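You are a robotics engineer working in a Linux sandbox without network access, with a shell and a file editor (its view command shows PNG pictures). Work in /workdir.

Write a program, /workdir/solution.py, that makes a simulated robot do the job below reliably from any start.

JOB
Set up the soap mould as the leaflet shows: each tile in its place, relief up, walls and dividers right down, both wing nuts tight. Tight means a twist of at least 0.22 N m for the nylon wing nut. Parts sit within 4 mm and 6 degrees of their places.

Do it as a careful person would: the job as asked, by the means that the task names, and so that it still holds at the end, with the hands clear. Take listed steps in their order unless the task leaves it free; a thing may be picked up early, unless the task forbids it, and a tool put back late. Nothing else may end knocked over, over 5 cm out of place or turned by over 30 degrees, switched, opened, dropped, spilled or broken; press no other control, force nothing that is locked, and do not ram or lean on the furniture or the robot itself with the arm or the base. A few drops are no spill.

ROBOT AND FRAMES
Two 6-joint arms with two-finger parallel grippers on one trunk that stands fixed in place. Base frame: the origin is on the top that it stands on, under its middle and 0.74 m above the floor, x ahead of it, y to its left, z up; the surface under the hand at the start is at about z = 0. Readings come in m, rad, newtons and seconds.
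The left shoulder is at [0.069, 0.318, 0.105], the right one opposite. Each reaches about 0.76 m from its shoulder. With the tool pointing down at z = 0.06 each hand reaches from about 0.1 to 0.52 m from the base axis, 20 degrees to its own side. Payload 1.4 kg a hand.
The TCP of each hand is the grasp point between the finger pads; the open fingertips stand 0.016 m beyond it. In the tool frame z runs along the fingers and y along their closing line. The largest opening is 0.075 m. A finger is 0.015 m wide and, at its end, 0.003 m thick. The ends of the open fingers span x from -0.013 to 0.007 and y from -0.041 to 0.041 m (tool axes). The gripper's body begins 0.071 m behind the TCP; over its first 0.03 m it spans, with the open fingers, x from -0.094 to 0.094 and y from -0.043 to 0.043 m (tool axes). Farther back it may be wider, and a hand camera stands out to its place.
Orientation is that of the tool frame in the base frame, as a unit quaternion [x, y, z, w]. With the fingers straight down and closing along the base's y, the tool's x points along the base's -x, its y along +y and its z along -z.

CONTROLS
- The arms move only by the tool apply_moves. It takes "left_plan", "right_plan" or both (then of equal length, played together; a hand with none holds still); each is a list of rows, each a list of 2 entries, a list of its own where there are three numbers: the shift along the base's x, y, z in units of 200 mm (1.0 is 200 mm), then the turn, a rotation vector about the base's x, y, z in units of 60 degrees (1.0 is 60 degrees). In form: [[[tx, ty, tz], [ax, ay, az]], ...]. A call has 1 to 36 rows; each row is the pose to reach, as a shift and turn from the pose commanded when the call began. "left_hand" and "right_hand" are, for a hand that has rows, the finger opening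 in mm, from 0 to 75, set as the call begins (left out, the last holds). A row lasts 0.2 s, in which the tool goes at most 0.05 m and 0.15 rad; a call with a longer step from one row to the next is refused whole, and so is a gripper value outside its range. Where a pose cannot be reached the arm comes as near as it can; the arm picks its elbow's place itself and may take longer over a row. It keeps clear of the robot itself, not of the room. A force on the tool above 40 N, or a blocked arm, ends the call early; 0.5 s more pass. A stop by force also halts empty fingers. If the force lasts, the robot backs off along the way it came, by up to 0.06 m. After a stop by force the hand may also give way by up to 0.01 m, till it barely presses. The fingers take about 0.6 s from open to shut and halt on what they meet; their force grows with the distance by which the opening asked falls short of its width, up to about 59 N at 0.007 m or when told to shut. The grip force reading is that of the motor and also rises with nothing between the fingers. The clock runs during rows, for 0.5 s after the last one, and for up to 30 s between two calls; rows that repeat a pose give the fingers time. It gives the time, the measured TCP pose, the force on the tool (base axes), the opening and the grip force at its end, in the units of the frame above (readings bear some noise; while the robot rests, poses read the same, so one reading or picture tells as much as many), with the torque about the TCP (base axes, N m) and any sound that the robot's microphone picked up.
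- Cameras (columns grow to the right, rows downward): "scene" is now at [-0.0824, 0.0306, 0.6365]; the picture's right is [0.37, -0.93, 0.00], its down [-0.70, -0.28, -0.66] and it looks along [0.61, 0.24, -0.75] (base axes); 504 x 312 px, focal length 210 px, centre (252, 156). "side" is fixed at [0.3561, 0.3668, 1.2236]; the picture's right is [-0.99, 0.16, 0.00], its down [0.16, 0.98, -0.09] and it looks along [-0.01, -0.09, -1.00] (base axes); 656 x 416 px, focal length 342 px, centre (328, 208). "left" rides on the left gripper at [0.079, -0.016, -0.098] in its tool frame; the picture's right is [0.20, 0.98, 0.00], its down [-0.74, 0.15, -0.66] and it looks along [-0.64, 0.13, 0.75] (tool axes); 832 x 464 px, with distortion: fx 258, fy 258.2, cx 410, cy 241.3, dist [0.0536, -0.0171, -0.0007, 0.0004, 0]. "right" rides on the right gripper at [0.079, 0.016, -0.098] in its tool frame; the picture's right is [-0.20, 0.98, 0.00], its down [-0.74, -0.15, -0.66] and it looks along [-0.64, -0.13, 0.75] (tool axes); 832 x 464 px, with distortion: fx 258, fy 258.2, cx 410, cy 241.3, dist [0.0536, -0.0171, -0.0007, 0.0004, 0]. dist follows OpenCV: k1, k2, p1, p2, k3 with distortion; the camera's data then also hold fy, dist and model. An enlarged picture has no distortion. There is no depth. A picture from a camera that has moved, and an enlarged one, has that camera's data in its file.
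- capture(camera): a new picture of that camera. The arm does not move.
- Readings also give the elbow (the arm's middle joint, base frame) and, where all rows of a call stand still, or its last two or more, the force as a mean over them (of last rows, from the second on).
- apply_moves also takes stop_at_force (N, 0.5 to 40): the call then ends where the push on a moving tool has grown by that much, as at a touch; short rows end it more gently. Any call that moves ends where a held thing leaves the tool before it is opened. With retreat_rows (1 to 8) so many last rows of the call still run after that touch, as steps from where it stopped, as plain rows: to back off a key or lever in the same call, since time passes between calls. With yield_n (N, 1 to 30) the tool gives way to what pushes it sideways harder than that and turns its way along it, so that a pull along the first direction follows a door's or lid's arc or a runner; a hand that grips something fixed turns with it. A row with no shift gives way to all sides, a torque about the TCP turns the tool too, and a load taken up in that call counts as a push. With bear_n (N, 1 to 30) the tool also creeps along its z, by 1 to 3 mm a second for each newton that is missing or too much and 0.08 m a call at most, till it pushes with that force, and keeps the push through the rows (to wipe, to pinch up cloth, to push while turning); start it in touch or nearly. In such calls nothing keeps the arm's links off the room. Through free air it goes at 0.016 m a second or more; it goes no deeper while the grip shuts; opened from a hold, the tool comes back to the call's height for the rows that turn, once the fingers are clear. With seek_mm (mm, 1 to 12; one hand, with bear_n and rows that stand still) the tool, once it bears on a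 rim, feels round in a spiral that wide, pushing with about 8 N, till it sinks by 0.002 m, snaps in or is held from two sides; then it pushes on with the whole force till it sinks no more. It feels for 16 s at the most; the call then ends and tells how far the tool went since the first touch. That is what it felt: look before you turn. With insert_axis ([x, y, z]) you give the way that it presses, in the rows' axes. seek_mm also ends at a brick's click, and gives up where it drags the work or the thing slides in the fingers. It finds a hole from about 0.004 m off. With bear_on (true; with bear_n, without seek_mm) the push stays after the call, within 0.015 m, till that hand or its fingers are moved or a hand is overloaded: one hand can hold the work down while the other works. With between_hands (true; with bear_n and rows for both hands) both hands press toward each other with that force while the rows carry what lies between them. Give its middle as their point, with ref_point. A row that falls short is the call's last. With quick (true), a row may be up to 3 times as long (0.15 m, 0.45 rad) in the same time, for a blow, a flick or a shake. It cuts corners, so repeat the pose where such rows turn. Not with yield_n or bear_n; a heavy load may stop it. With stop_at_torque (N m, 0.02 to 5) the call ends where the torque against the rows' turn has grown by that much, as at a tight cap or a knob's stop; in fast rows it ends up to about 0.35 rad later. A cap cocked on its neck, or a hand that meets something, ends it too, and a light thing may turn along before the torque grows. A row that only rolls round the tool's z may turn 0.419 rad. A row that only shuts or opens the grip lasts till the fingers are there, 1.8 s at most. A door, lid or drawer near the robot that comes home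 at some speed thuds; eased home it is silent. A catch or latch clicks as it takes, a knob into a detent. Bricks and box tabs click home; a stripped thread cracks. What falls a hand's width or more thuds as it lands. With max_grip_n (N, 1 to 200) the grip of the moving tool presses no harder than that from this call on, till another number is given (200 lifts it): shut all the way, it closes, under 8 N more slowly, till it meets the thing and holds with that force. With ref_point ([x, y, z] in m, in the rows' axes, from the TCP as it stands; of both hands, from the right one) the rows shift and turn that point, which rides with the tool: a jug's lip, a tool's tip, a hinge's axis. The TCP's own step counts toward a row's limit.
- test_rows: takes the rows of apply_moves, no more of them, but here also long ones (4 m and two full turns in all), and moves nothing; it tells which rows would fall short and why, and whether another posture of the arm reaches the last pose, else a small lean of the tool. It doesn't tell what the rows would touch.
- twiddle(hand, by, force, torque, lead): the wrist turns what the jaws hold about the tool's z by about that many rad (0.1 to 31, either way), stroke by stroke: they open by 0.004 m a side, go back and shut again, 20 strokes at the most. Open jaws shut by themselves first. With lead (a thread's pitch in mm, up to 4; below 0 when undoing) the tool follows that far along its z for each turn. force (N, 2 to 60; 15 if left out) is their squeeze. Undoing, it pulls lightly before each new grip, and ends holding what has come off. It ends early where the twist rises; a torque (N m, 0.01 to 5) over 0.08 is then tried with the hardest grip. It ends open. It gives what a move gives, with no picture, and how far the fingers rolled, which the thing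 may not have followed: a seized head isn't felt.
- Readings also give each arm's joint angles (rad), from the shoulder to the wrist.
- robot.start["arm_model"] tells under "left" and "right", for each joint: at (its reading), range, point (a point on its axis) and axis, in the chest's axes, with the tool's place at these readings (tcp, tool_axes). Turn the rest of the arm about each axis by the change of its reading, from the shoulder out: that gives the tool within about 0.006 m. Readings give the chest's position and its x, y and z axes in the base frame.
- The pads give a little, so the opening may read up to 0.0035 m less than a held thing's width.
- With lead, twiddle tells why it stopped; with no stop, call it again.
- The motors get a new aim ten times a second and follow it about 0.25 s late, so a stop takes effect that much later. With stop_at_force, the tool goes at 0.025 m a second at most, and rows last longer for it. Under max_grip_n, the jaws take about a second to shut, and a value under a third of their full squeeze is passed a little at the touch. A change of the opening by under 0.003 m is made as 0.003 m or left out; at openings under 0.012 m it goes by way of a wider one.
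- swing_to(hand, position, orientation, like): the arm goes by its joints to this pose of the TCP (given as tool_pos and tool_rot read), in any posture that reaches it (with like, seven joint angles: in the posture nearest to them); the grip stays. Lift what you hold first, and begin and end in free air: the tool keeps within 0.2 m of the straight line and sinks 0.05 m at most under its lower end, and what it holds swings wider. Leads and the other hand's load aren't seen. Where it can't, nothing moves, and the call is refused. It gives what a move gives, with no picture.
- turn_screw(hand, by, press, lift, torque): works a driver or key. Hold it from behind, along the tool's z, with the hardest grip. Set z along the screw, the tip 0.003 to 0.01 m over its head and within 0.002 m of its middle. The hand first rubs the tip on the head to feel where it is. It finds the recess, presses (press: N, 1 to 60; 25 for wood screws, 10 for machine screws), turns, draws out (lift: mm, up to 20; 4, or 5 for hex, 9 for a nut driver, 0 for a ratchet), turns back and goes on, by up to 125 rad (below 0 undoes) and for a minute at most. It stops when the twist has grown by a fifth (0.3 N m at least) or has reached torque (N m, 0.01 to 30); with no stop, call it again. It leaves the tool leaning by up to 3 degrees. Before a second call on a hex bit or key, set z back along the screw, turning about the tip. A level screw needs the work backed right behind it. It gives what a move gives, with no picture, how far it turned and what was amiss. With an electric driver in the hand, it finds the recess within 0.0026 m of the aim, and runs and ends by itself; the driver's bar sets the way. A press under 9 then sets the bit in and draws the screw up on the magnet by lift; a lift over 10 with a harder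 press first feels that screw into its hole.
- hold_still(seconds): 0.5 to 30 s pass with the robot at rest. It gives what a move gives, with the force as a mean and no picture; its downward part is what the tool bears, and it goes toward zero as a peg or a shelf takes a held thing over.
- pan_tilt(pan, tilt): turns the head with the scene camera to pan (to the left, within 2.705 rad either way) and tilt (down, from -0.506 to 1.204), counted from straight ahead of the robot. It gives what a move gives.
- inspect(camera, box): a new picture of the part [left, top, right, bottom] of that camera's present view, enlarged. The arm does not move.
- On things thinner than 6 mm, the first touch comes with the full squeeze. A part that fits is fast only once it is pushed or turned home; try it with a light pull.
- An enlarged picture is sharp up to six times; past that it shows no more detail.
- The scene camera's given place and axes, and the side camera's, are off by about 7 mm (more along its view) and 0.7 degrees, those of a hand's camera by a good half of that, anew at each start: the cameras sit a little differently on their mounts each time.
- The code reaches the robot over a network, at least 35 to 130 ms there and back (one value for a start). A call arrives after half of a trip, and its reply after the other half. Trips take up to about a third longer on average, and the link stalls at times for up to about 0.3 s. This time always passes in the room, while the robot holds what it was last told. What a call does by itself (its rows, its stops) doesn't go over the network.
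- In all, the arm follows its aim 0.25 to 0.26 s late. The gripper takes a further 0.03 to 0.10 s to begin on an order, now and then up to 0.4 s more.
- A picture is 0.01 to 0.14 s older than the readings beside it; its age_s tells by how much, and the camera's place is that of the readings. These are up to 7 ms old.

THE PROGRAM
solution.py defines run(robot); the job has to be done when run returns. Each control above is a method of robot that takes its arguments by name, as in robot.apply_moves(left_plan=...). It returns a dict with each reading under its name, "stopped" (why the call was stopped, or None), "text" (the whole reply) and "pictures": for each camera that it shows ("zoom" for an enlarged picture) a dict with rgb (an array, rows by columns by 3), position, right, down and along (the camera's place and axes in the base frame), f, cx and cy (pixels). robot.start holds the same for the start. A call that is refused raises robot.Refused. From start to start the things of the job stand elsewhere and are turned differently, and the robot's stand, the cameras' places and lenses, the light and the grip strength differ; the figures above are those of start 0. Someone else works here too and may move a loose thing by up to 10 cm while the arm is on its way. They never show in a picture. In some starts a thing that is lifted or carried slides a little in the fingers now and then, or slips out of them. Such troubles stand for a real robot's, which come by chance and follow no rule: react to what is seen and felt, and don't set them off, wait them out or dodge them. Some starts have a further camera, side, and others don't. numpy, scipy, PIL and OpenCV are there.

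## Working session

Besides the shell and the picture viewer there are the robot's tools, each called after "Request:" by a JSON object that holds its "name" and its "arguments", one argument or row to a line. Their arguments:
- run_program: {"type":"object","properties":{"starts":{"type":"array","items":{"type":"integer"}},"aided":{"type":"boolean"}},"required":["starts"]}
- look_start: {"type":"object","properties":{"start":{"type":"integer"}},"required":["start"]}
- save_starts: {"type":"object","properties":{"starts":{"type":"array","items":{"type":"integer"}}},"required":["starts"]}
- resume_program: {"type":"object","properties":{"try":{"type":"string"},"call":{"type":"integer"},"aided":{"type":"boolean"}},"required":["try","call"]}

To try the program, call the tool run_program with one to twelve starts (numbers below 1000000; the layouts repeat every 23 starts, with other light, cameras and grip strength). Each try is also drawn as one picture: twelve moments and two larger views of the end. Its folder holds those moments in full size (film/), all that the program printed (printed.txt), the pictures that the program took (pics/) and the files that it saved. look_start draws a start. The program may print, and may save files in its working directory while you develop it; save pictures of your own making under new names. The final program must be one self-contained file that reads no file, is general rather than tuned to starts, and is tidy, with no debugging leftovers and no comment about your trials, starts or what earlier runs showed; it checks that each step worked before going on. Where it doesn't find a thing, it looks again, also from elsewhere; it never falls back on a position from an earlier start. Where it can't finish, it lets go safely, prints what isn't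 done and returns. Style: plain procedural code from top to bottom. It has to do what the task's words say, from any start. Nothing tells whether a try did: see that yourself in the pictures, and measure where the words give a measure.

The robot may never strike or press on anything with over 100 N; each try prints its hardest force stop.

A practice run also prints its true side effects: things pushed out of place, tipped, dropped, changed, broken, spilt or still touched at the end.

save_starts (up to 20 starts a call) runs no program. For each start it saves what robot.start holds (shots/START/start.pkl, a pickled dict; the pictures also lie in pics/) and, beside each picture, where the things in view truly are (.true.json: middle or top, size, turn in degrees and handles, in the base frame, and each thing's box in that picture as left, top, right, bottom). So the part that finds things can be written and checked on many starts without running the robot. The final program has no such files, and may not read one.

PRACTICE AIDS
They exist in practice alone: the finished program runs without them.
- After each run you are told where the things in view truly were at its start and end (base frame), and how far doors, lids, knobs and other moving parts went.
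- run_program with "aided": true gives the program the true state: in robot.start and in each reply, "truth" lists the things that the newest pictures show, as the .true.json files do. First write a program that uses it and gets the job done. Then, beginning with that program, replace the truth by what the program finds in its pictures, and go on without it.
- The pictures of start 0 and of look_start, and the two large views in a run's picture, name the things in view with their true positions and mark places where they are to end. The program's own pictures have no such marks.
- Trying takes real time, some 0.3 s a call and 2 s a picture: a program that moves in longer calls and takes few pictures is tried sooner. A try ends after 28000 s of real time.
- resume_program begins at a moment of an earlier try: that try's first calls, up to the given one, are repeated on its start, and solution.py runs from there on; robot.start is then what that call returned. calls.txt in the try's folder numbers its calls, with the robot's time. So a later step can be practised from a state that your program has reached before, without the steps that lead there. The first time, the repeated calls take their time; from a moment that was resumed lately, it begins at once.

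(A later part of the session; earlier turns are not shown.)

View /workdir/dev/a.png

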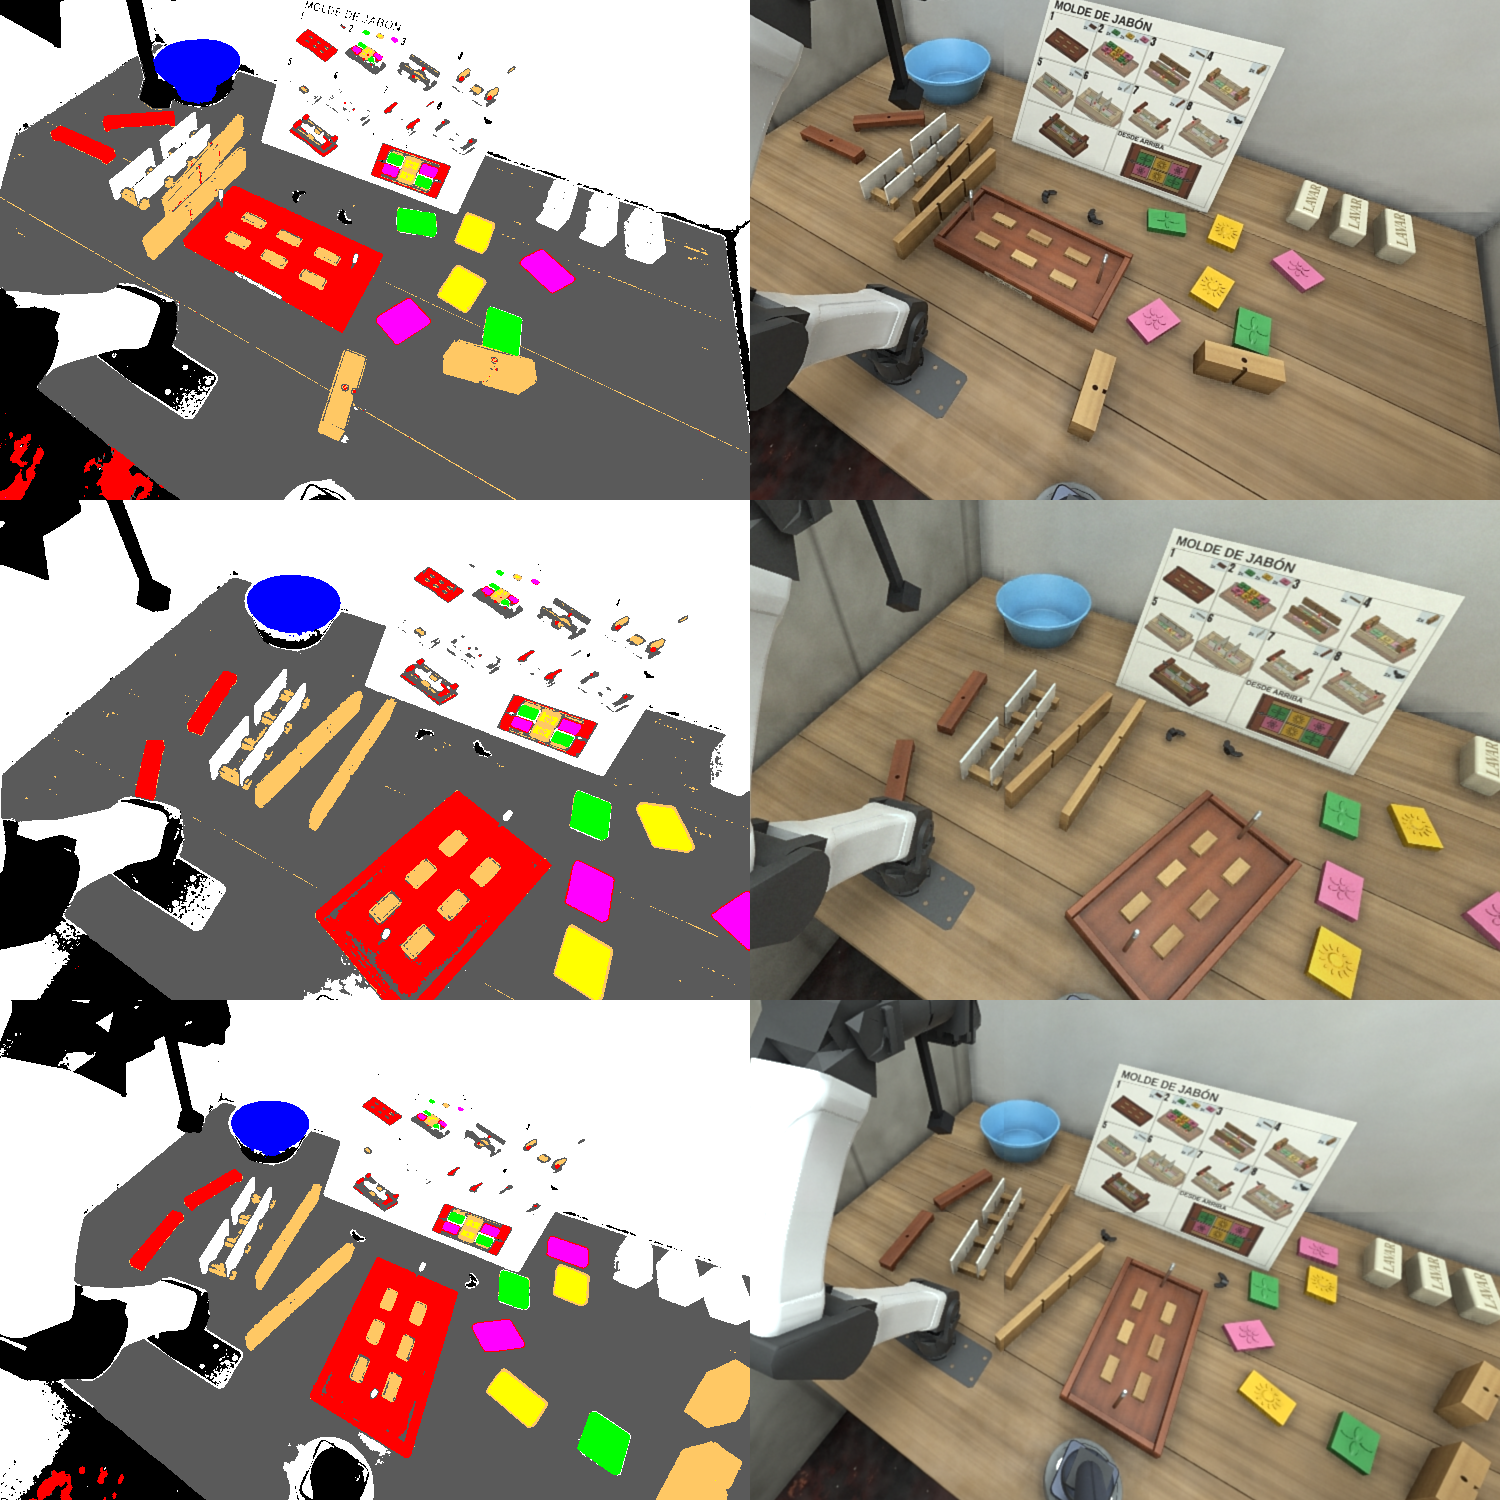

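```bash
cd /workdir && ls -la . src dev runs && wc -l src/*.py dev/*.py
```

```text
.:
total 76
drwxr-xr-x  8 agent agent  4096 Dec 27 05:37 .
drwxr-xr-x 22 root  root   4096 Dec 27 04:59 ..
drwxr-xr-x  2 agent agent  4096 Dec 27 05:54 dev
drwxr-xr-x  2 agent agent  4096 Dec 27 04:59 pics
drwxr-xr-x 15 agent agent  4096 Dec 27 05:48 runs
drwxr-xr-x 25 agent agent  4096 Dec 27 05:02 shots
-rw-r--r--  1 agent agent 44969 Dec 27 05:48 solution.py
drwxr-xr-x  2 agent agent  4096 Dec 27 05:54 src
drwxr-xr-x  3 agent agent  4096 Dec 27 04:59 start0

dev:
total 10324
drwxr-xr-x 2 agent agent    4096 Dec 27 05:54 .
drwxr-xr-x 8 agent agent    4096 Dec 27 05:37 ..
-rw-r--r-- 1 agent agent 1558566 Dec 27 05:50 a.png
-rw-r--r-- 1 agent agent 3097296 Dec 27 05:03 b.png
-rw-r--r-- 1 agent agent    2698 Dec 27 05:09 basic.py
-rw-r--r-- 1 agent agent    2540 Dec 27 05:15 bundle.py
-rw-r--r-- 1 agent agent    1366 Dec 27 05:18 cal1.py
-rw-r--r-- 1 agent agent    1178 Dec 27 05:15 dbg.py
-rw-r--r-- 1 agent agent    1933 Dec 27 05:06 exp1.py
-rw-r--r-- 1 agent agent    1631 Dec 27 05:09 exp2.py
-rw-r--r-- 1 agent agent    2352 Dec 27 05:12 exp3.py
-rw-r--r-- 1 agent agent    1665 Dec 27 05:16 exp4.py
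-rw-r--r-- 1 agent agent    1391 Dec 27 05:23 exp5.py
-rw-r--r-- 1 agent agent    2251 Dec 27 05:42 exp6.py
-rw-r--r-- 1 agent agent     973 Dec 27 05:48 exp7.py
-rw-r--r-- 1 agent agent    1753 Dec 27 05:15 geo1.py
-rw-r--r-- 1 agent agent  139446 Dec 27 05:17 geo2.pkl
-rw-r--r-- 1 agent agent    2603 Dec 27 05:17 geo2.py
-rw-r--r-- 1 agent agent    2707 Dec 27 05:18 geo3.py
-rw-r--r-- 1 agent agent    1393 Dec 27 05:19 geo4.py
-rw-r--r-- 1 agent agent    8878 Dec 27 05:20 geo5.pkl
-rw-r--r-- 1 agent agent    4116 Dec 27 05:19 geo5.py
-rw-r--r-- 1 agent agent    1285 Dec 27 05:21 geo6.py
-rw-r--r-- 1 agent agent    2411 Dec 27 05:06 kin.py
-rw-r--r-- 1 agent agent    1075 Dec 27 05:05 kin0.py
-rw-r--r-- 1 agent agent     717 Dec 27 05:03 lay.py
-rw-r--r-- 1 agent agent   57226 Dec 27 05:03 layouts.json
-rw-r--r-- 1 agent agent    1171 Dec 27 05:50 lib.py
-rw-r--r-- 1 agent agent     701 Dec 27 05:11 lm.py
-rw-r--r-- 1 agent agent     592 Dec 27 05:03 m.py
-rw-r--r-- 1 agent agent     773 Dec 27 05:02 mont.py
-rw-r--r-- 1 agent agent    2715 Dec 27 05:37 off1.py
-rw-r--r-- 1 agent agent    2944 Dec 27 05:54 off2.py
-rw-r--r-- 1 agent agent 2802667 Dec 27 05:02 scene_m0.png
-rw-r--r-- 1 agent agent 2750395 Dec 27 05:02 scene_m1.png
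-rw-r--r-- 1 agent agent    1305 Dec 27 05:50 t.py
-rw-r--r-- 1 agent agent   15351 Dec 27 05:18 vision.py

runs:
total 60
drwxr-xr-x 15 agent agent 4096 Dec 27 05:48 .
drwxr-xr-x  8 agent agent 4096 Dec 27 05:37 ..
drwxr-xr-x  4 agent agent 4096 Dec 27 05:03 003_start0
drwxr-xr-x  4 agent agent 4096 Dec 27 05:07 004_start1
drwxr-xr-x  4 agent agent 4096 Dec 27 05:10 005_start1
drwxr-xr-x  4 agent agent 4096 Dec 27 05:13 006_start1
drwxr-xr-x  4 agent agent 4096 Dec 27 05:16 007_start1
drwxr-xr-x  4 agent agent 4096 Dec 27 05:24 008_start1
drwxr-xr-x  4 agent agent 4096 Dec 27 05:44 009_start1
drwxr-xr-x  4 agent agent 4096 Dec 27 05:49 010_start23
drwxr-xr-x  4 agent agent 4096 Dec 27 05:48 010_start25
drwxr-xr-x  4 agent agent 4096 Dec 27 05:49 010_start28
drwxr-xr-x  4 agent agent 4096 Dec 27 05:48 010_start35
drwxr-xr-x  4 agent agent 4096 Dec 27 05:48 010_start42
drwxr-xr-x  4 agent agent 4096 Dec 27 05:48 010_start44

src:
total 84
drwxr-xr-x 2 agent agent  4096 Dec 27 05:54 .
drwxr-xr-x 8 agent agent  4096 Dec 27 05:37 ..
-rw-r--r-- 1 agent agent  4287 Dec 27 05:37 1_geometry.py
-rw-r--r-- 1 agent agent  8331 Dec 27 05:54 2_shapes.py
-rw-r--r-- 1 agent agent 12981 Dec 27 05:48 3_vision.py
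-rw-r--r-- 1 agent agent 14955 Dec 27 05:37 4_planning.py
-rw-r--r-- 1 agent agent  4862 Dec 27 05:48 5_motion.py
-rw-r--r-- 1 agent agent 16369 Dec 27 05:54 6_looking.py
   131 src/1_geometry.py
   162 src/2_shapes.py
   234 src/3_vision.py
   288 src/4_planning.py
   125 src/5_motion.py
   292 src/6_looking.py
    53 dev/basic.py
    44 dev/bundle.py
    26 dev/cal1.py
    19 dev/dbg.py
    44 dev/exp1.py
    35 dev/exp2.py
    49 dev/exp3.py
    33 dev/exp4.py
    29 dev/exp5.py
    38 dev/exp6.py
    16 dev/exp7.py
    31 dev/geo1.py
    43 dev/geo2.py
    38 dev/geo3.py
    23 dev/geo4.py
    53 dev/geo5.py
    23 dev/geo6.py
    59 dev/kin.py
    23 dev/kin0.py
    17 dev/lay.py
    14 dev/lib.py
    13 dev/lm.py
    14 dev/m.py
    14 dev/mont.py
    42 dev/off1.py
    44 dev/off2.py
    15 dev/t.py
   274 dev/vision.py
  2358 total
```

```bash
cd /workdir && cat src/1_geometry.py src/2_shapes.py
```

```text
"""Sets up the soap mould: tiles, side walls, end blocks, dividers, cleats and wing nuts, in the leaflet's order.

Parts are found by fitting their edges to the camera pictures. Part sizes are written in mm, all else is in m and rad.
"""
import cv2
import numpy as np
from scipy.optimize import least_squares
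from scipy.spatial import ConvexHull
from scipy.spatial.transform import Rotation


# ---------------------------------------------------------------- poses

def rot(vector):
    return Rotation.from_rotvec(np.array(vector, float)).as_matrix()


def rotvec(R):
    return Rotation.from_matrix(np.array(R)).as_rotvec()


def about(axis, angle):
    angle, i, j = np.asarray(angle, float), (axis + 1) % 3, (axis + 2) % 3
    R = np.zeros(angle.shape + (3, 3))
    R[..., axis, axis] = 1
    R[..., i, i] = R[..., j, j] = np.cos(angle)
    R[..., j, i], R[..., i, j] = np.sin(angle), -np.sin(angle)
    return R


def rx(angle):
    return about(0, angle)


def ry(angle):
    return about(1, angle)


def rz(angle):
    return about(2, angle)


def pose(R=np.eye(3), p=(0, 0, 0)):
    p = np.asarray(p, float)
    T = np.zeros(np.broadcast_shapes(R.shape[:-2], p.shape[:-1]) + (4, 4))
    T[..., :3, :3], T[..., :3, 3], T[..., 3, 3] = R, p, 1
    return T


def shift(x, y, z):
    return pose(p=(x, y, z))


def inv(T):
    return np.linalg.inv(T)


def apply(T, points):
    return np.asarray(points, float) @ T[:3, :3].T + T[:3, 3]


def nudged(T, d):
    return pose(rot(d[3:]) @ T[:3, :3], T[:3, 3] + d[:3])


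def offset(A, B):
    """The shift and turn that take pose B to pose A."""
    return np.r_[A[:3, 3] - B[:3, 3], rotvec(A[:3, :3] @ B[:3, :3].T)]


def turned(T, R, centre):
    return pose(R, centre - R @ centre) @ T


def norm(v):
    return np.linalg.norm(v, axis=-1)


# ---------------------------------------------------------------- the arms

SIDE = {"left": 1.0, "right": -1.0}
ARMS = list(SIDE)
DOWN = np.diag([-1.0, 1.0, -1.0])
Q_LOW = np.array([-2.583, -1.536, 0.035, -1.536, 0.035, -2.059])
Q_HIGH = np.array([3.019, 2.059, 3.054, 1.536, 3.107, 2.059])
Q_REST = np.array([-0.2, -0.6, 1.4, 0.9, np.pi / 2, 0.0])
SHOULDER, UPPER, FORE, FORE_BEND, WRIST = 0.1048, 0.264, np.hypot(0.245, 0.06), np.arctan2(0.06, 0.245), 0.074
TCP_FROM_WRIST = np.array([0.044, 0.0, 0.1662])


def arm_foot(arm):
    return np.array([0.06, 0.3 * SIDE[arm], 0.0])


def forward(arm, q):
    """Tool poses for joint angles (the last axis of q)."""
    q, s = np.moveaxis(np.asarray(q, float), -1, 0), -SIDE[arm]
    a1, a2, a3 = q[1], q[1] + q[2] - FORE_BEND, q[1] + q[2] + q[3]
    r = 0.02 + UPPER * np.sin(a1) + FORE * np.sin(a2) + WRIST * np.sin(a3)
    z = SHOULDER + UPPER * np.cos(a1) + FORE * np.cos(a2) + WRIST * np.cos(a3)
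    R = rz(s * q[0]) @ ry(a3 - np.pi) @ rx(-s * (q[4] - np.pi / 2)) @ rz(-s * q[5]) @ DOWN
    return pose(R, arm_foot(arm) + np.stack([r * np.cos(q[0]), s * r * np.sin(q[0]), z], -1) + R @ TCP_FROM_WRIST)


def inverse(arm, T):
    """Elbow-up joint angles for tool poses, and how far (rad) each stays inside the arm's reach."""
    s = -SIDE[arm]
    wrist = T[..., :3, 3] - T[..., :3, :3] @ TCP_FROM_WRIST - arm_foot(arm)
    yaw = np.arctan2(wrist[..., 1], wrist[..., 0])
    M = rz(-yaw) @ T[..., :3, :3] @ DOWN
    a3 = np.pi + np.arctan2(M[..., 0, 2], M[..., 2, 2])
    r = np.hypot(wrist[..., 0], wrist[..., 1]) - 0.02 - WRIST * np.sin(a3)
    z = wrist[..., 2] - SHOULDER - WRIST * np.cos(a3)
    cosine = (r * r + z * z - UPPER ** 2 - FORE ** 2) / (2 * UPPER * FORE)
    bend = np.arccos(np.clip(cosine, -1, 0.99))
    a1 = np.arctan2(r, z) - np.arctan2(FORE * np.sin(bend), UPPER + FORE * np.cos(bend))
    q = np.stack([s * yaw, a1, bend + FORE_BEND, a3 - a1 - bend - FORE_BEND,
                  np.pi / 2 + s * np.arcsin(np.clip(M[..., 1, 2], -1, 1)), -s * np.arctan2(M[..., 1, 0], M[..., 1, 1])], -1)
    return q, np.minimum((0.97 - cosine) * 1.5, (r - 0.06) * 5)


def joints_for(job, arm, T):
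    """The joint readings that truly bring the tool to the poses T, and their least margin to a limit."""
    q, margin = inverse(arm, T)
    q = q - job["joint_error"][arm]
    return q, np.minimum(margin, np.minimum(q - Q_LOW, Q_HIGH - q).min(-1))


def tool_for(job, arm, q):
    return forward(arm, q + job["joint_error"][arm])


# ---------------------------------------------------------------- shapes, made of convex solids

COLOURS = {"table": (150, 126, 95), "red": (150, 86, 66), "pine": (200, 163, 106), "white": (225, 228, 228),
           "pink": (228, 125, 175), "yellow": (235, 188, 45), "green": (62, 155, 80), "steel": (165, 168, 172),
           "hole": (45, 30, 20), "black": (48, 47, 48), "room": (150, 150, 150), "unknown": (128, 128, 128)}
MATERIALS = list(COLOURS)
ALBEDO = np.array(list(COLOURS.values()), float)


def cuboid(x0, x1, y0, y1, z0, z1):
    return [(x, y, z) for x in (x0, x1) for y in (y0, y1) for z in (z0, z1)]


def bevelled(x0, x1, y0, y1, z0, z1):
    (x0, x1), (y0, y1) = sorted((x0, x1)), sorted((y0, y1))
    return cuboid(x0, x1, y0, y1, z0, z1 - 3) + cuboid(x0 + 1.5, x1 - 1.5, y0 + 1.5, y1 - 1.5, z1, z1)[::2]


def ring(x, z, radius, n=12):
    return [(x + radius * np.cos(a), radius * np.sin(a), z) for a in np.arange(n) * 2 * np.pi / n]


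def bore(top, radius):
    return "hole", ring(0, top - 1, radius) + ring(0, top + 0.05, radius)


def shape(solids):
    """Packs (material, corners in mm) pairs into planes for ray casting, boxes and points along the edges."""
    planes, points, tangents = [], [], []
    for _, corners in solids:
        corners = np.array(corners, float) / 1000
        faces = ConvexHull(corners).equations
        faces = faces[np.unique(np.round(faces, 5) + 0.0, axis=0, return_index=True)[1]]
        on = (np.abs(corners @ faces[:, :3].T + faces[:, 3]) < 2e-6).astype(int)
        for i, j in zip(*np.nonzero(np.triu(on @ on.T >= 2, 1))):
            n = max(int(norm(corners[j] - corners[i]) / 0.001), 1)
            points.append(corners[i] + (np.arange(n)[:, None] + 0.5) / n * (corners[j] - corners[i]))
            tangents.append(np.tile((corners[j] - corners[i]) / n, (n, 1)))
        planes.append(faces)
    boxes = np.array([[np.min(corners, 0), np.max(corners, 0)] for _, corners in solids]) / 1000
    return {"planes": planes, "material": [MATERIALS.index(m) for m, _ in solids], "points": np.vstack(points),
            "tangents": np.vstack(tangents), "boxes": boxes, "box": np.array([boxes[:, 0].min(0), boxes[:, 1].max(0)])}


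FLOOR, STUD_X, STUD_TOP, GROOVE_X = 18, 122.8, 94, 36.5


def base_solids():
    solids = [("red", cuboid(-152, 152, -78, 78, 6, FLOOR)), ("unknown", cuboid(-152, 152, -78, 78, 0, 6))]
    for k in (-1, 1):
        x = k * STUD_X
        solids += [("red", bevelled(-152, 152, k * 78, k * 66.3, FLOOR, FLOOR + 9)),
                   ("red", bevelled(k * 152, k * 140.6, -66.3, 66.3, FLOOR, FLOOR + 9)),
                   ("steel", ring(x, 79, 3) + ring(x, STUD_TOP - 1, 3) + ring(x, STUD_TOP, 2)),
                   ("unknown", ring(x, FLOOR, 3, 6) + ring(x, 79, 3, 6))]
        solids += [("pine", bevelled(x - 22, x + 22, k * 16.5, k * 36.5, FLOOR, FLOOR + 6)) for x in (-73, 0, 73)]
    return solids


def between_grooves(half_length, half_groove):
    a, b = GROOVE_X - half_groove, GROOVE_X + half_groove
    return [(-half_length, -b), (-a, a), (b, half_length)]


def finger_solids(k):
    def section(z, back, thickness):
        return [(x, k * y, z) for x in (back, 7.5) for y in (0.3, thickness + 0.3)]
    return [section(16, -5, 2.8) + section(-12.7, -27.6, 7.8), section(-12.7, -27.6, 7.8) + section(-60, -48, 27.6)]


WING = [(6.5, 1), (12.5, 3), (19, 12), (19, 19), (15.5, 21.5), (5, 10)]
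SHAPES = {
    "base": shape(base_solids()),
    "leaf": shape([("green", cuboid(-33.5, 33.5, -23.5, 23.5, 0, 13))]),
    "sun": shape([("yellow", cuboid(-33.5, 33.5, -23.5, 23.5, 0, 13))]),
    "flower": shape([("pink", cuboid(-33.5, 33.5, -23.5, 23.5, 0, 13))]),
    "wall": shape([("pine", cuboid(-140, 140, -2, 7, 0, 50))]
                  + [("pine", cuboid(a, b, -7, -2, 0, 50)) for a, b in between_grooves(140, 2.9)]),
    "block": shape([("pine", cuboid(-10, 15, -51, 51, 0, 50)), bore(50, 3.75)]
                   + [("pine", cuboid(-15, -10, k * 2.9, k * 51, 0, 50)) for k in (-1, 1)]),
    "long divider": shape([("white", cuboid(-111.5, 111.5, -2, 2, 0, 25))]
                          + [("white", cuboid(a, b, -2, 2, 25, 50)) for a, b in between_grooves(111.5, 2.7)]),
    "short divider": shape([("white", cuboid(-55.5, 55.5, -2, 2, 25, 50))]
                           + [("white", cuboid(k * 2.7, k * 55.5, -2, 2, 0, 25)) for k in (-1, 1)]),
    "cleat": shape([("red", cuboid(-15, 15, -78, 78, 10, 24)), bore(24, 3.85)]
                   + [("red", cuboid(-15, 15, k * 68, k * 78, 0, 10)) for k in (-1, 1)]),
    "nut": shape([("black", ring(0, 0, 7) + ring(0, 10.5, 7))]
                 + [("black", [(k * x, y, z) for x, z in WING for y in (-1.9, 1.9)]) for k in (-1, 1)]),
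}
TILES = ("leaf", "sun", "flower")
FINGERS = {k: shape([("black", corners) for corners in finger_solids(k)]) for k in (-1, 1)}
FINGER_MASKS = {k: shape([("unknown", [(x + np.sign(x) * 1.2, y + k * (1 if abs(y) > 1 else -1), z + 1.2) for x, y, z in corners])
                          for corners in finger_solids(k)]) for k in (-1, 1)}
HAND_MASK = shape([("unknown", cuboid(-82, 12, -68, 68, -110, -56)), ("unknown", cuboid(-88, 0, -45, 45, -270, -110)),
                   ("unknown", cuboid(60, 105, -38, 38, -125, -78)), ("unknown", cuboid(0, 65, -22, 22, -150, -105))])
LINK_MASK = shape([("unknown", cuboid(-58, 58, -48, 48, -45, 300))])
RACKS = {kind: shape([("unknown", cuboid(-half, half, -28, 28, -5, 15))]) for kind, half in (("long divider", 116), ("short divider", 60))}


def place_on_base(x, y, z, yaw):
    return pose(rz(yaw), np.array([x, y, z]) / 1000)


# The leaflet's steps. Each lists (kind, pose on the base); the tile pattern looks the same from either long side.
STEPS = [
    [(kind, place_on_base(k * x, k * 26.5, FLOOR, 0)) for k in (-1, 1) for x, kind in zip((-73, 0, 73), TILES)],
    [("wall", place_on_base(0, 59, FLOOR, 0)), ("wall", place_on_base(0, -59, FLOOR, np.pi))],
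    [("block", place_on_base(STUD_X, 0, FLOOR, 0)), ("block", place_on_base(-STUD_X, 0, FLOOR, np.pi))],
    [("long divider", place_on_base(0, 0, FLOOR, 0))],
    [("short divider", place_on_base(k * GROOVE_X, 0, FLOOR, np.pi / 2)) for k in (-1, 1)],
    [("cleat", place_on_base(k * STUD_X, 0, FLOOR + 40, 0)) for k in (-1, 1)],
    [("nut", place_on_base(k * STUD_X, 0, FLOOR + 64, 0)) for k in (-1, 1)],
]

# How high above its seat a part first meets the mould.
ENTRY = {"leaf": 0.006, "sun": 0.006, "flower": 0.006, "wall": 0.013, "block": 0.076, "long divider": 0.05,
         "short divider": 0.05, "cleat": 0.026, "nut": 0.012}


def middle(kind):
    return SHAPES[kind]["box"].mean(0)


def alike(kind):
    """The turns that leave a part looking the same."""
    half_turn = ry(np.pi) if kind == "wall" else rx(np.pi) if kind == "block" else rz(np.pi)
    return [np.eye(4), turned(np.eye(4), half_turn, middle(kind))]


def resting(kind, R, x=0.0, y=0.0):
    """The pose of a part that is turned by R and lies on the bench with its middle over x, y."""
    centre = R @ middle(kind)
    return pose(R, [x - centre[0], y - centre[1], -(SHAPES[kind]["points"] @ R[2]).min()])


def rest_turns(kind):
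    """The ways in which a part can lie on the bench, the usual one first."""
    if kind == "nut":
        return [rx(np.pi / 2) @ rz(0.26), rx(np.pi / 2) @ rz(-0.26), np.eye(3)]
    over = {"wall": [rx(np.pi / 2), rx(-np.pi / 2)], "block": [ry(np.pi / 2), ry(-np.pi / 2)], "cleat": [ry(np.pi / 2), ry(np.pi)],
            "long divider": [rx(np.pi / 2)], "short divider": [rx(np.pi / 2)], "base": []}
    return [np.eye(3)] + over.get(kind, [rx(np.pi)])


def levelled(kind, T):
    """The nearest pose in which the part rests on the bench, and how far (m, at its ends) T is from that."""
    ups = np.array([(R @ turn[:3, :3])[2] for R in rest_turns(kind) for turn in alike(kind)])
    up = T[:3, :3] @ ups[np.argmax(ups @ T[2, :3])]
    flat = resting(kind, rot(np.cross(up, [0, 0, 1]) / np.sinc(np.arccos(min(up[2], 1)) / np.pi)) @ T[:3, :3], *apply(T, middle(kind))[:2])
    return flat, apart(kind, T, flat)


def corners_of(box):
    return np.array(cuboid(*box.T.ravel()))


def apart(kind, A, B):
    """The farthest that a corner of a part lies from where it would be in another pose."""
    corners = corners_of(SHAPES[kind]["box"])
    return norm(apply(A, corners) - apply(B, corners)).max()
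```

```bash
cd /workdir && cat src/3_vision.py
```

```text
# ---------------------------------------------------------------- fitting shapes to pictures

OPPONENT = np.array([[0.33, 0.33, 0.33], [2.5, -2.5, 0.0], [0.0, 2.0, -2.0]], np.float32)


def opponent(rgb):
    """Brightness, red against green and green against blue, on a log scale."""
    return np.log(rgb + 10).astype(np.float32) @ OPPONENT.T


def camera_pose(picture):
    R = np.array([picture["right"], picture["down"], picture["along"]]).T
    return pose(Rotation.from_matrix(R).as_matrix(), picture["position"])


def make_view(picture, body, mount):
    """A picture whose camera sits at mount on the named body."""
    return {"rgb": cv2.GaussianBlur(picture["rgb"].astype(np.float32), (0, 0), 0.6), "f": picture["f"],
            "centre": np.array([picture["cx"], picture["cy"]]) - 0.5, "size": np.array(picture["rgb"].shape[1::-1]),
            "body": body, "mount": mount, "reported": camera_pose(picture)}


def project(view, points):
    return view["centre"] + view["f"] * points[..., :2] / np.maximum(points[..., 2:], 1e-3)


def rays_of(view, camera, uv):
    return np.c_[(uv - view["centre"]) / view["f"], np.ones(len(uv))] @ camera[:3, :3].T


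def sample(image, uv):
    flat = uv.reshape(-1, 2).astype(np.float32)
    padded = np.vstack([flat, np.zeros((1024 - len(flat) % 1024, 2), np.float32)]).reshape(-1, 1024, 2)
    out = cv2.remap(image, padded, None, cv2.INTER_LINEAR, borderMode=cv2.BORDER_REPLICATE)
    return out.reshape(-1, *image.shape[2:])[:len(flat)].reshape(uv.shape[:-1] + image.shape[2:])


def cast(origin, rays, placed):
    """The first hit of each ray: its depth, material and surface normal. placed holds (name, shape, pose)."""
    depth = np.where(rays[:, 2] < -1e-6, -origin[2] / np.minimum(rays[:, 2], -1e-6), 9.0)
    material = np.where(depth < 2, MATERIALS.index("table"), MATERIALS.index("room"))
    normal = np.tile([0.0, 0.0, 1.0], (len(rays), 1))
    depth = depth * 1.1 + 0.01
    for _, solid, T in placed:
        o, d = (origin - T[:3, 3]) @ T[:3, :3], rays @ T[:3, :3] + 1e-12
        a, b = (solid["box"][0] - 1e-4 - o) / d, (solid["box"][1] + 1e-4 - o) / d
        near = np.nonzero(np.maximum(np.minimum(a, b).max(1), 0) < np.maximum(a, b).min(1))[0]
        for faces, m in zip(solid["planes"], solid["material"] if len(near) else []):
            slope = faces[:, :3] @ d[near].T + 1e-15
            t = -(faces[:, :3] @ o + faces[:, 3])[:, None] / slope
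            t_in = np.where(slope < 0, t, -9)
            enter = t_in.max(0)
            hit = (enter < np.where(slope > 0, t, 9).min(0)) & (enter > 0) & (enter < depth[near])
            k = near[hit]
            depth[k], material[k], normal[k] = enter[hit], m, faces[t_in[:, hit].argmax(0), :3] @ T[:3, :3].T
    return depth, material, normal


def visible_edges(view, scene, poses, wanted, spacing):
    """Edge points of the wanted bodies that show in a view, each with the colour step expected across it.

    scene holds (name of a body, shape, the shape's pose on that body)."""
    camera = poses[view["body"]] @ view["mount"]
    placed = [(name, solid, poses[name] @ local) for name, solid, local in scene]
    found = [np.zeros((0, 9))]
    for k, (name, solid, T) in enumerate(placed):
        if name in wanted and set(solid["material"]) != {MATERIALS.index("unknown")}:
            M = inv(camera) @ T
            points = apply(M, solid["points"])
            uv = project(view, points)
            step = project(view, points + solid["tangents"] @ M[:3, :3].T) - uv
            length = norm(step) + 1e-9
            keep = np.nonzero((points[:, 2] > 0.02) & (uv > 4).all(1) & (uv < view["size"] - 5).all(1))[0]
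            keep = keep[np.diff(np.floor(np.cumsum(length[keep]) / spacing), prepend=0) > 0]
            found.append(np.c_[np.full(len(keep), k), apply(scene[k][2], solid["points"][keep]), uv[keep],
                               step[keep, ::-1] * [1, -1] / length[keep, None], points[keep, 2]])
    found = np.vstack(found)
    found = found[cast(camera[:3, 3], rays_of(view, camera, found[:, 4:6]), placed)[0] > found[:, 8] - 0.0008]
    uv, across, n = found[:, 4:6], found[:, 6:8], len(found)
    depth, material, normal = cast(camera[:3, 3], rays_of(view, camera, np.vstack([uv - across, uv + across])), placed)
    up = normal[:, 2]
    colour = opponent(ALBEDO[material] * (0.52 + 0.48 * up * np.abs(up).clip(0.5) * np.where(up > 0, 1, 0.4))[:, None])
    change, known = colour[n:] - colour[:n], material != MATERIALS.index("unknown")
    keep = (norm(change) > 0.2) & known[:n] & known[n:] & (np.minimum(depth[:n], depth[n:]) > found[:, 8] - 0.012)
    found = found[keep]
    return {"body": np.array([scene[int(k)][0] for k in found[:, 0]], str), "point": found[:, 1:4],
            "uv": found[:, 4:6], "across": found[:, 6:8], "change": change[keep]}


def edge_candidates(view, edges, reach):
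    """Up to three places along each edge's normal where the picture changes in the expected way, and how well."""
    t = np.arange(-int(reach) - 3, int(reach) + 4)
    across = edges["across"]
    line = edges["uv"][:, None] + t[None, :, None] * across[:, None]
    profile = sum(sample(view["rgb"], line + k * (across[:, None, ::-1] * [1, -1])) for k in (-1.5, 0, 1.5)) / 3
    colour = opponent(profile)
    step = colour[:, 4:] - colour[:, :-4] + colour[:, 3:-1] - colour[:, 1:-3]
    size = norm(edges["change"])[:, None]
    agree = np.einsum("ntc,nc->nt", step, edges["change"] / size)
    quality = np.clip(agree / 1.8 / np.minimum(size, 0.9), 0, 1) * np.clip(1.5 * agree / (norm(step) + 1e-6), 0, 1)
    slope = norm(profile[:, 3:-1] - profile[:, 1:-3])
    a, b, c = slope[:, :-2], slope[:, 1:-1], slope[:, 2:]
    quality = np.where((b >= a) & (b > c) & (b > 4) & (quality[:, 1:-1] > 0.12), quality[:, 1:-1], 0)
    at = t[3:-3] + 0.5 * (a - c) / np.minimum(a - 2 * b + c, -1e-6) + (edges["uv"] * across).sum(1, keepdims=True)
    best = np.argsort(-quality, axis=1)[:, :3]
    return np.take_along_axis(at, best, 1), np.take_along_axis(quality, best, 1)


def edge_points(edges, poses):
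    world = np.zeros_like(edges["point"])
    for name in set(edges["body"]):
        k = edges["body"] == name
        world[k] = apply(poses[name], edges["point"][k])
    return world


def edge_residuals(view, edges, poses, free, width):
    """Each edge point's gap (pixels) to its best candidate, its weight, and how the free bodies change the gap."""
    camera = poses[view["body"]] @ view["mount"]
    world, across = edge_points(edges, poses), edges["across"]
    points = apply(inv(camera), world)
    gaps = (project(view, points) * across).sum(1, keepdims=True) - edges["at"]
    merit = edges["quality"] * np.clip(1 - (gaps / width) ** 2, 0, 1) ** 2
    best = merit.argmax(1)[:, None]
    push = view["f"] / points[:, 2:] * np.c_[across, -(across * points[:, :2]).sum(1) / points[:, 2]] @ camera[:3, :3].T
    J = np.zeros((len(gaps), 6 * len(free)))
    for i, name in enumerate(free):
        sign = (edges["body"] == name) - float(view["body"] == name)
        k = np.nonzero(sign)[0]
        J[k, 6 * i:6 * i + 6] = sign[k, None] * np.c_[push[k], np.cross(world[k] - poses[name][:3, 3], push[k])]
    return np.take_along_axis(gaps, best, 1)[:, 0], np.take_along_axis(merit, best, 1)[:, 0], J


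def prior(body, parent, nominal, mm, degrees, axes=np.eye(3)):
    """Says that a body lies at nominal in its parent's frame, give or take so much along and about the given axes."""
    sigma = np.r_[np.broadcast_to(mm, 3) / 1000, np.radians(np.broadcast_to(degrees, 3))]
    return {"body": body, "parent": parent, "nominal": nominal, "sigma": sigma, "axes": axes}


def prior_terms(priors, poses, free):
    H, g = 1e-6 * np.eye(6 * len(free)), np.zeros(6 * len(free))
    for p in priors:
        T, P = poses[p["body"]], poses[p["parent"]] if p["parent"] else np.eye(4)
        A = np.kron(np.eye(2), (P[:3, :3] @ p["axes"]).T) / p["sigma"][:, None]
        J = np.zeros((6, 6 * len(free)))
        J[:, 6 * free.index(p["body"]):][:, :6] = A
        if p["parent"] in free:
            lever = np.eye(6)
            lever[:3, 3:] = np.cross(T[:3, 3] - P[:3, 3], np.eye(3))
            J[:, 6 * free.index(p["parent"]):][:, :6] = -A @ lever
        H += J.T @ J
        g += J.T @ A @ offset(T, P @ p["nominal"])
    return H, g


def fit(views, scene, poses, priors, wanted, reaches=(8, 4, 3), spacing=5.0):
    """Moves the bodies that have a prior till the wanted edges meet the pictures' edges.

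    Gives the poses, each wanted body's share of edge points found and their number, and each moved body's covariance."""
    poses, free = dict(poses), [p["body"] for p in priors]
    for reach in reaches:
        seen = [(view, visible_edges(view, scene, poses, wanted, spacing)) for view in views]
        seen = [(view, edges) for view, edges in seen if len(edges["uv"])]
        for view, edges in seen:
            edges["at"], edges["quality"] = edge_candidates(view, edges, reach)
        for width in np.linspace(1.6, 0.6, 4) * reach:
            H, g = prior_terms(priors, poses, free)
            for view, edges in seen:
                gap, weight, J = edge_residuals(view, edges, poses, free, width)
                weight = weight / max(width / 2.5, 1) ** 2
                H += J.T @ (J * weight[:, None])
                g += J.T @ (gap * weight)
            for name, d in zip(free, -np.linalg.solve(H, g).reshape(-1, 6)):
                poses[name] = nudged(poses[name], d)
    found, count = dict.fromkeys(wanted, 0), dict.fromkeys(wanted, 0)
    for view, edges in seen:
        gap, weight, _ = edge_residuals(view, edges, poses, [], 2.5)
        for name, good in zip(edges["body"], (weight > 0.1) & (np.abs(gap) < 1.3)):
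            found[name], count[name] = found[name] + good, count[name] + 1
    covariance = np.linalg.inv(H)
    return {"poses": poses, "share": {name: found[name] / (count[name] + 3) for name in wanted}, "count": count,
            "covariance": {name: covariance[6 * i:6 * i + 6, 6 * i:6 * i + 6] for i, name in enumerate(free)}}


def gradient_maps(view, blur):
    if ("maps", blur) not in view:
        scale = max(blur / 1.5, 1)
        colour = opponent(cv2.resize(view["rgb"], None, fx=1 / scale, fy=1 / scale, interpolation=cv2.INTER_AREA))
        g = np.stack([cv2.Sobel(colour, cv2.CV_32F, 1, 0), cv2.Sobel(colour, cv2.CV_32F, 0, 1)]) / 4
        g /= np.sqrt((g ** 2).sum((0, 3), keepdims=True) + 0.25 ** 2)
        view["maps", blur] = [cv2.GaussianBlur(half, (0, 0), min(blur / scale, 1.2)) for half in g], scale
    return view["maps", blur]


def search(views, scene, poses, moved, wanted, mm, degrees, frame=None):
    """A coarse search: moves some bodies together, by about so much in the given frame, to where the edges fit best."""
    rng = np.random.default_rng(0)
    frame = pose(p=poses[moved[0]][:3, 3]) if frame is None else frame
    axes, centre = frame[:3, :3], frame[:3, 3]
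    spread = np.r_[np.broadcast_to(mm, 3) / 1000, np.radians(np.broadcast_to(degrees, 3))]
    seen = []
    for view in views:
        edges = visible_edges(view, scene, poses, wanted, 6.0)
        k = np.nonzero(np.isin(edges["body"], moved) != (view["body"] in moved))[0]
        k = rng.permutation(k)[:260 // len(views)]
        if len(k):
            way = edges["change"][k] / norm(edges["change"][k])[:, None]
            seen.append((view, edge_points(edges, poses)[k] - centre, edges["across"][k], way))
    if not seen:
        return dict(poses)

    def places(d, view, points):
        R, moves = rot(d[:, 3:] @ axes.T), d[:, None, :3] @ axes.T
        camera = poses[view["body"]] @ view["mount"]
        points = (points - moves) @ R if view["body"] in moved else points @ R.transpose(0, 2, 1) + moves
        return project(view, (points + centre - camera[:3, 3]) @ camera[:3, :3])

    d = np.vstack([np.zeros(6), rng.normal(size=(1200, 6)) * spread])
    stray = max(np.median(norm(places(d[:50], view, points) - places(d[:1], view, points))) for view, points, _, _ in seen)
    for blur in [b for b in (12, 8, 5, 3) if b < stray / 2.2] + [2, 1.5]:
        score = -0.004 * ((d / (spread + 1e-9)) ** 2).sum(1) * sum(len(points) for _, points, _, _ in seen)
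        for view, points, across, way in seen:
            (gx, gy), scale = gradient_maps(view, blur)
            uv = places(d, view, points)
            at = (uv + 0.5) / scale - 0.5
            answer = ((sample(gx, at) * across[:, :1] + sample(gy, at) * across[:, 1:]) * way).sum(2)
            score += (np.maximum(answer, -0.05) * ((uv > 0) & (uv < view["size"])).all(2)).sum(1)
        best = d[np.argsort(-score)[:20]]
        step = spread * min(0.45, blur / stray) * rng.uniform(0.3, 1.3, (600, 1))
        d = np.vstack([best, np.repeat(best, 30, 0) + rng.normal(size=(600, 6)) * step])
    M = pose(p=axes @ best[0, :3]) @ turned(np.eye(4), rot(axes @ best[0, 3:]), centre)
    return {name: M @ T if name in moved else T for name, T in poses.items()}
```

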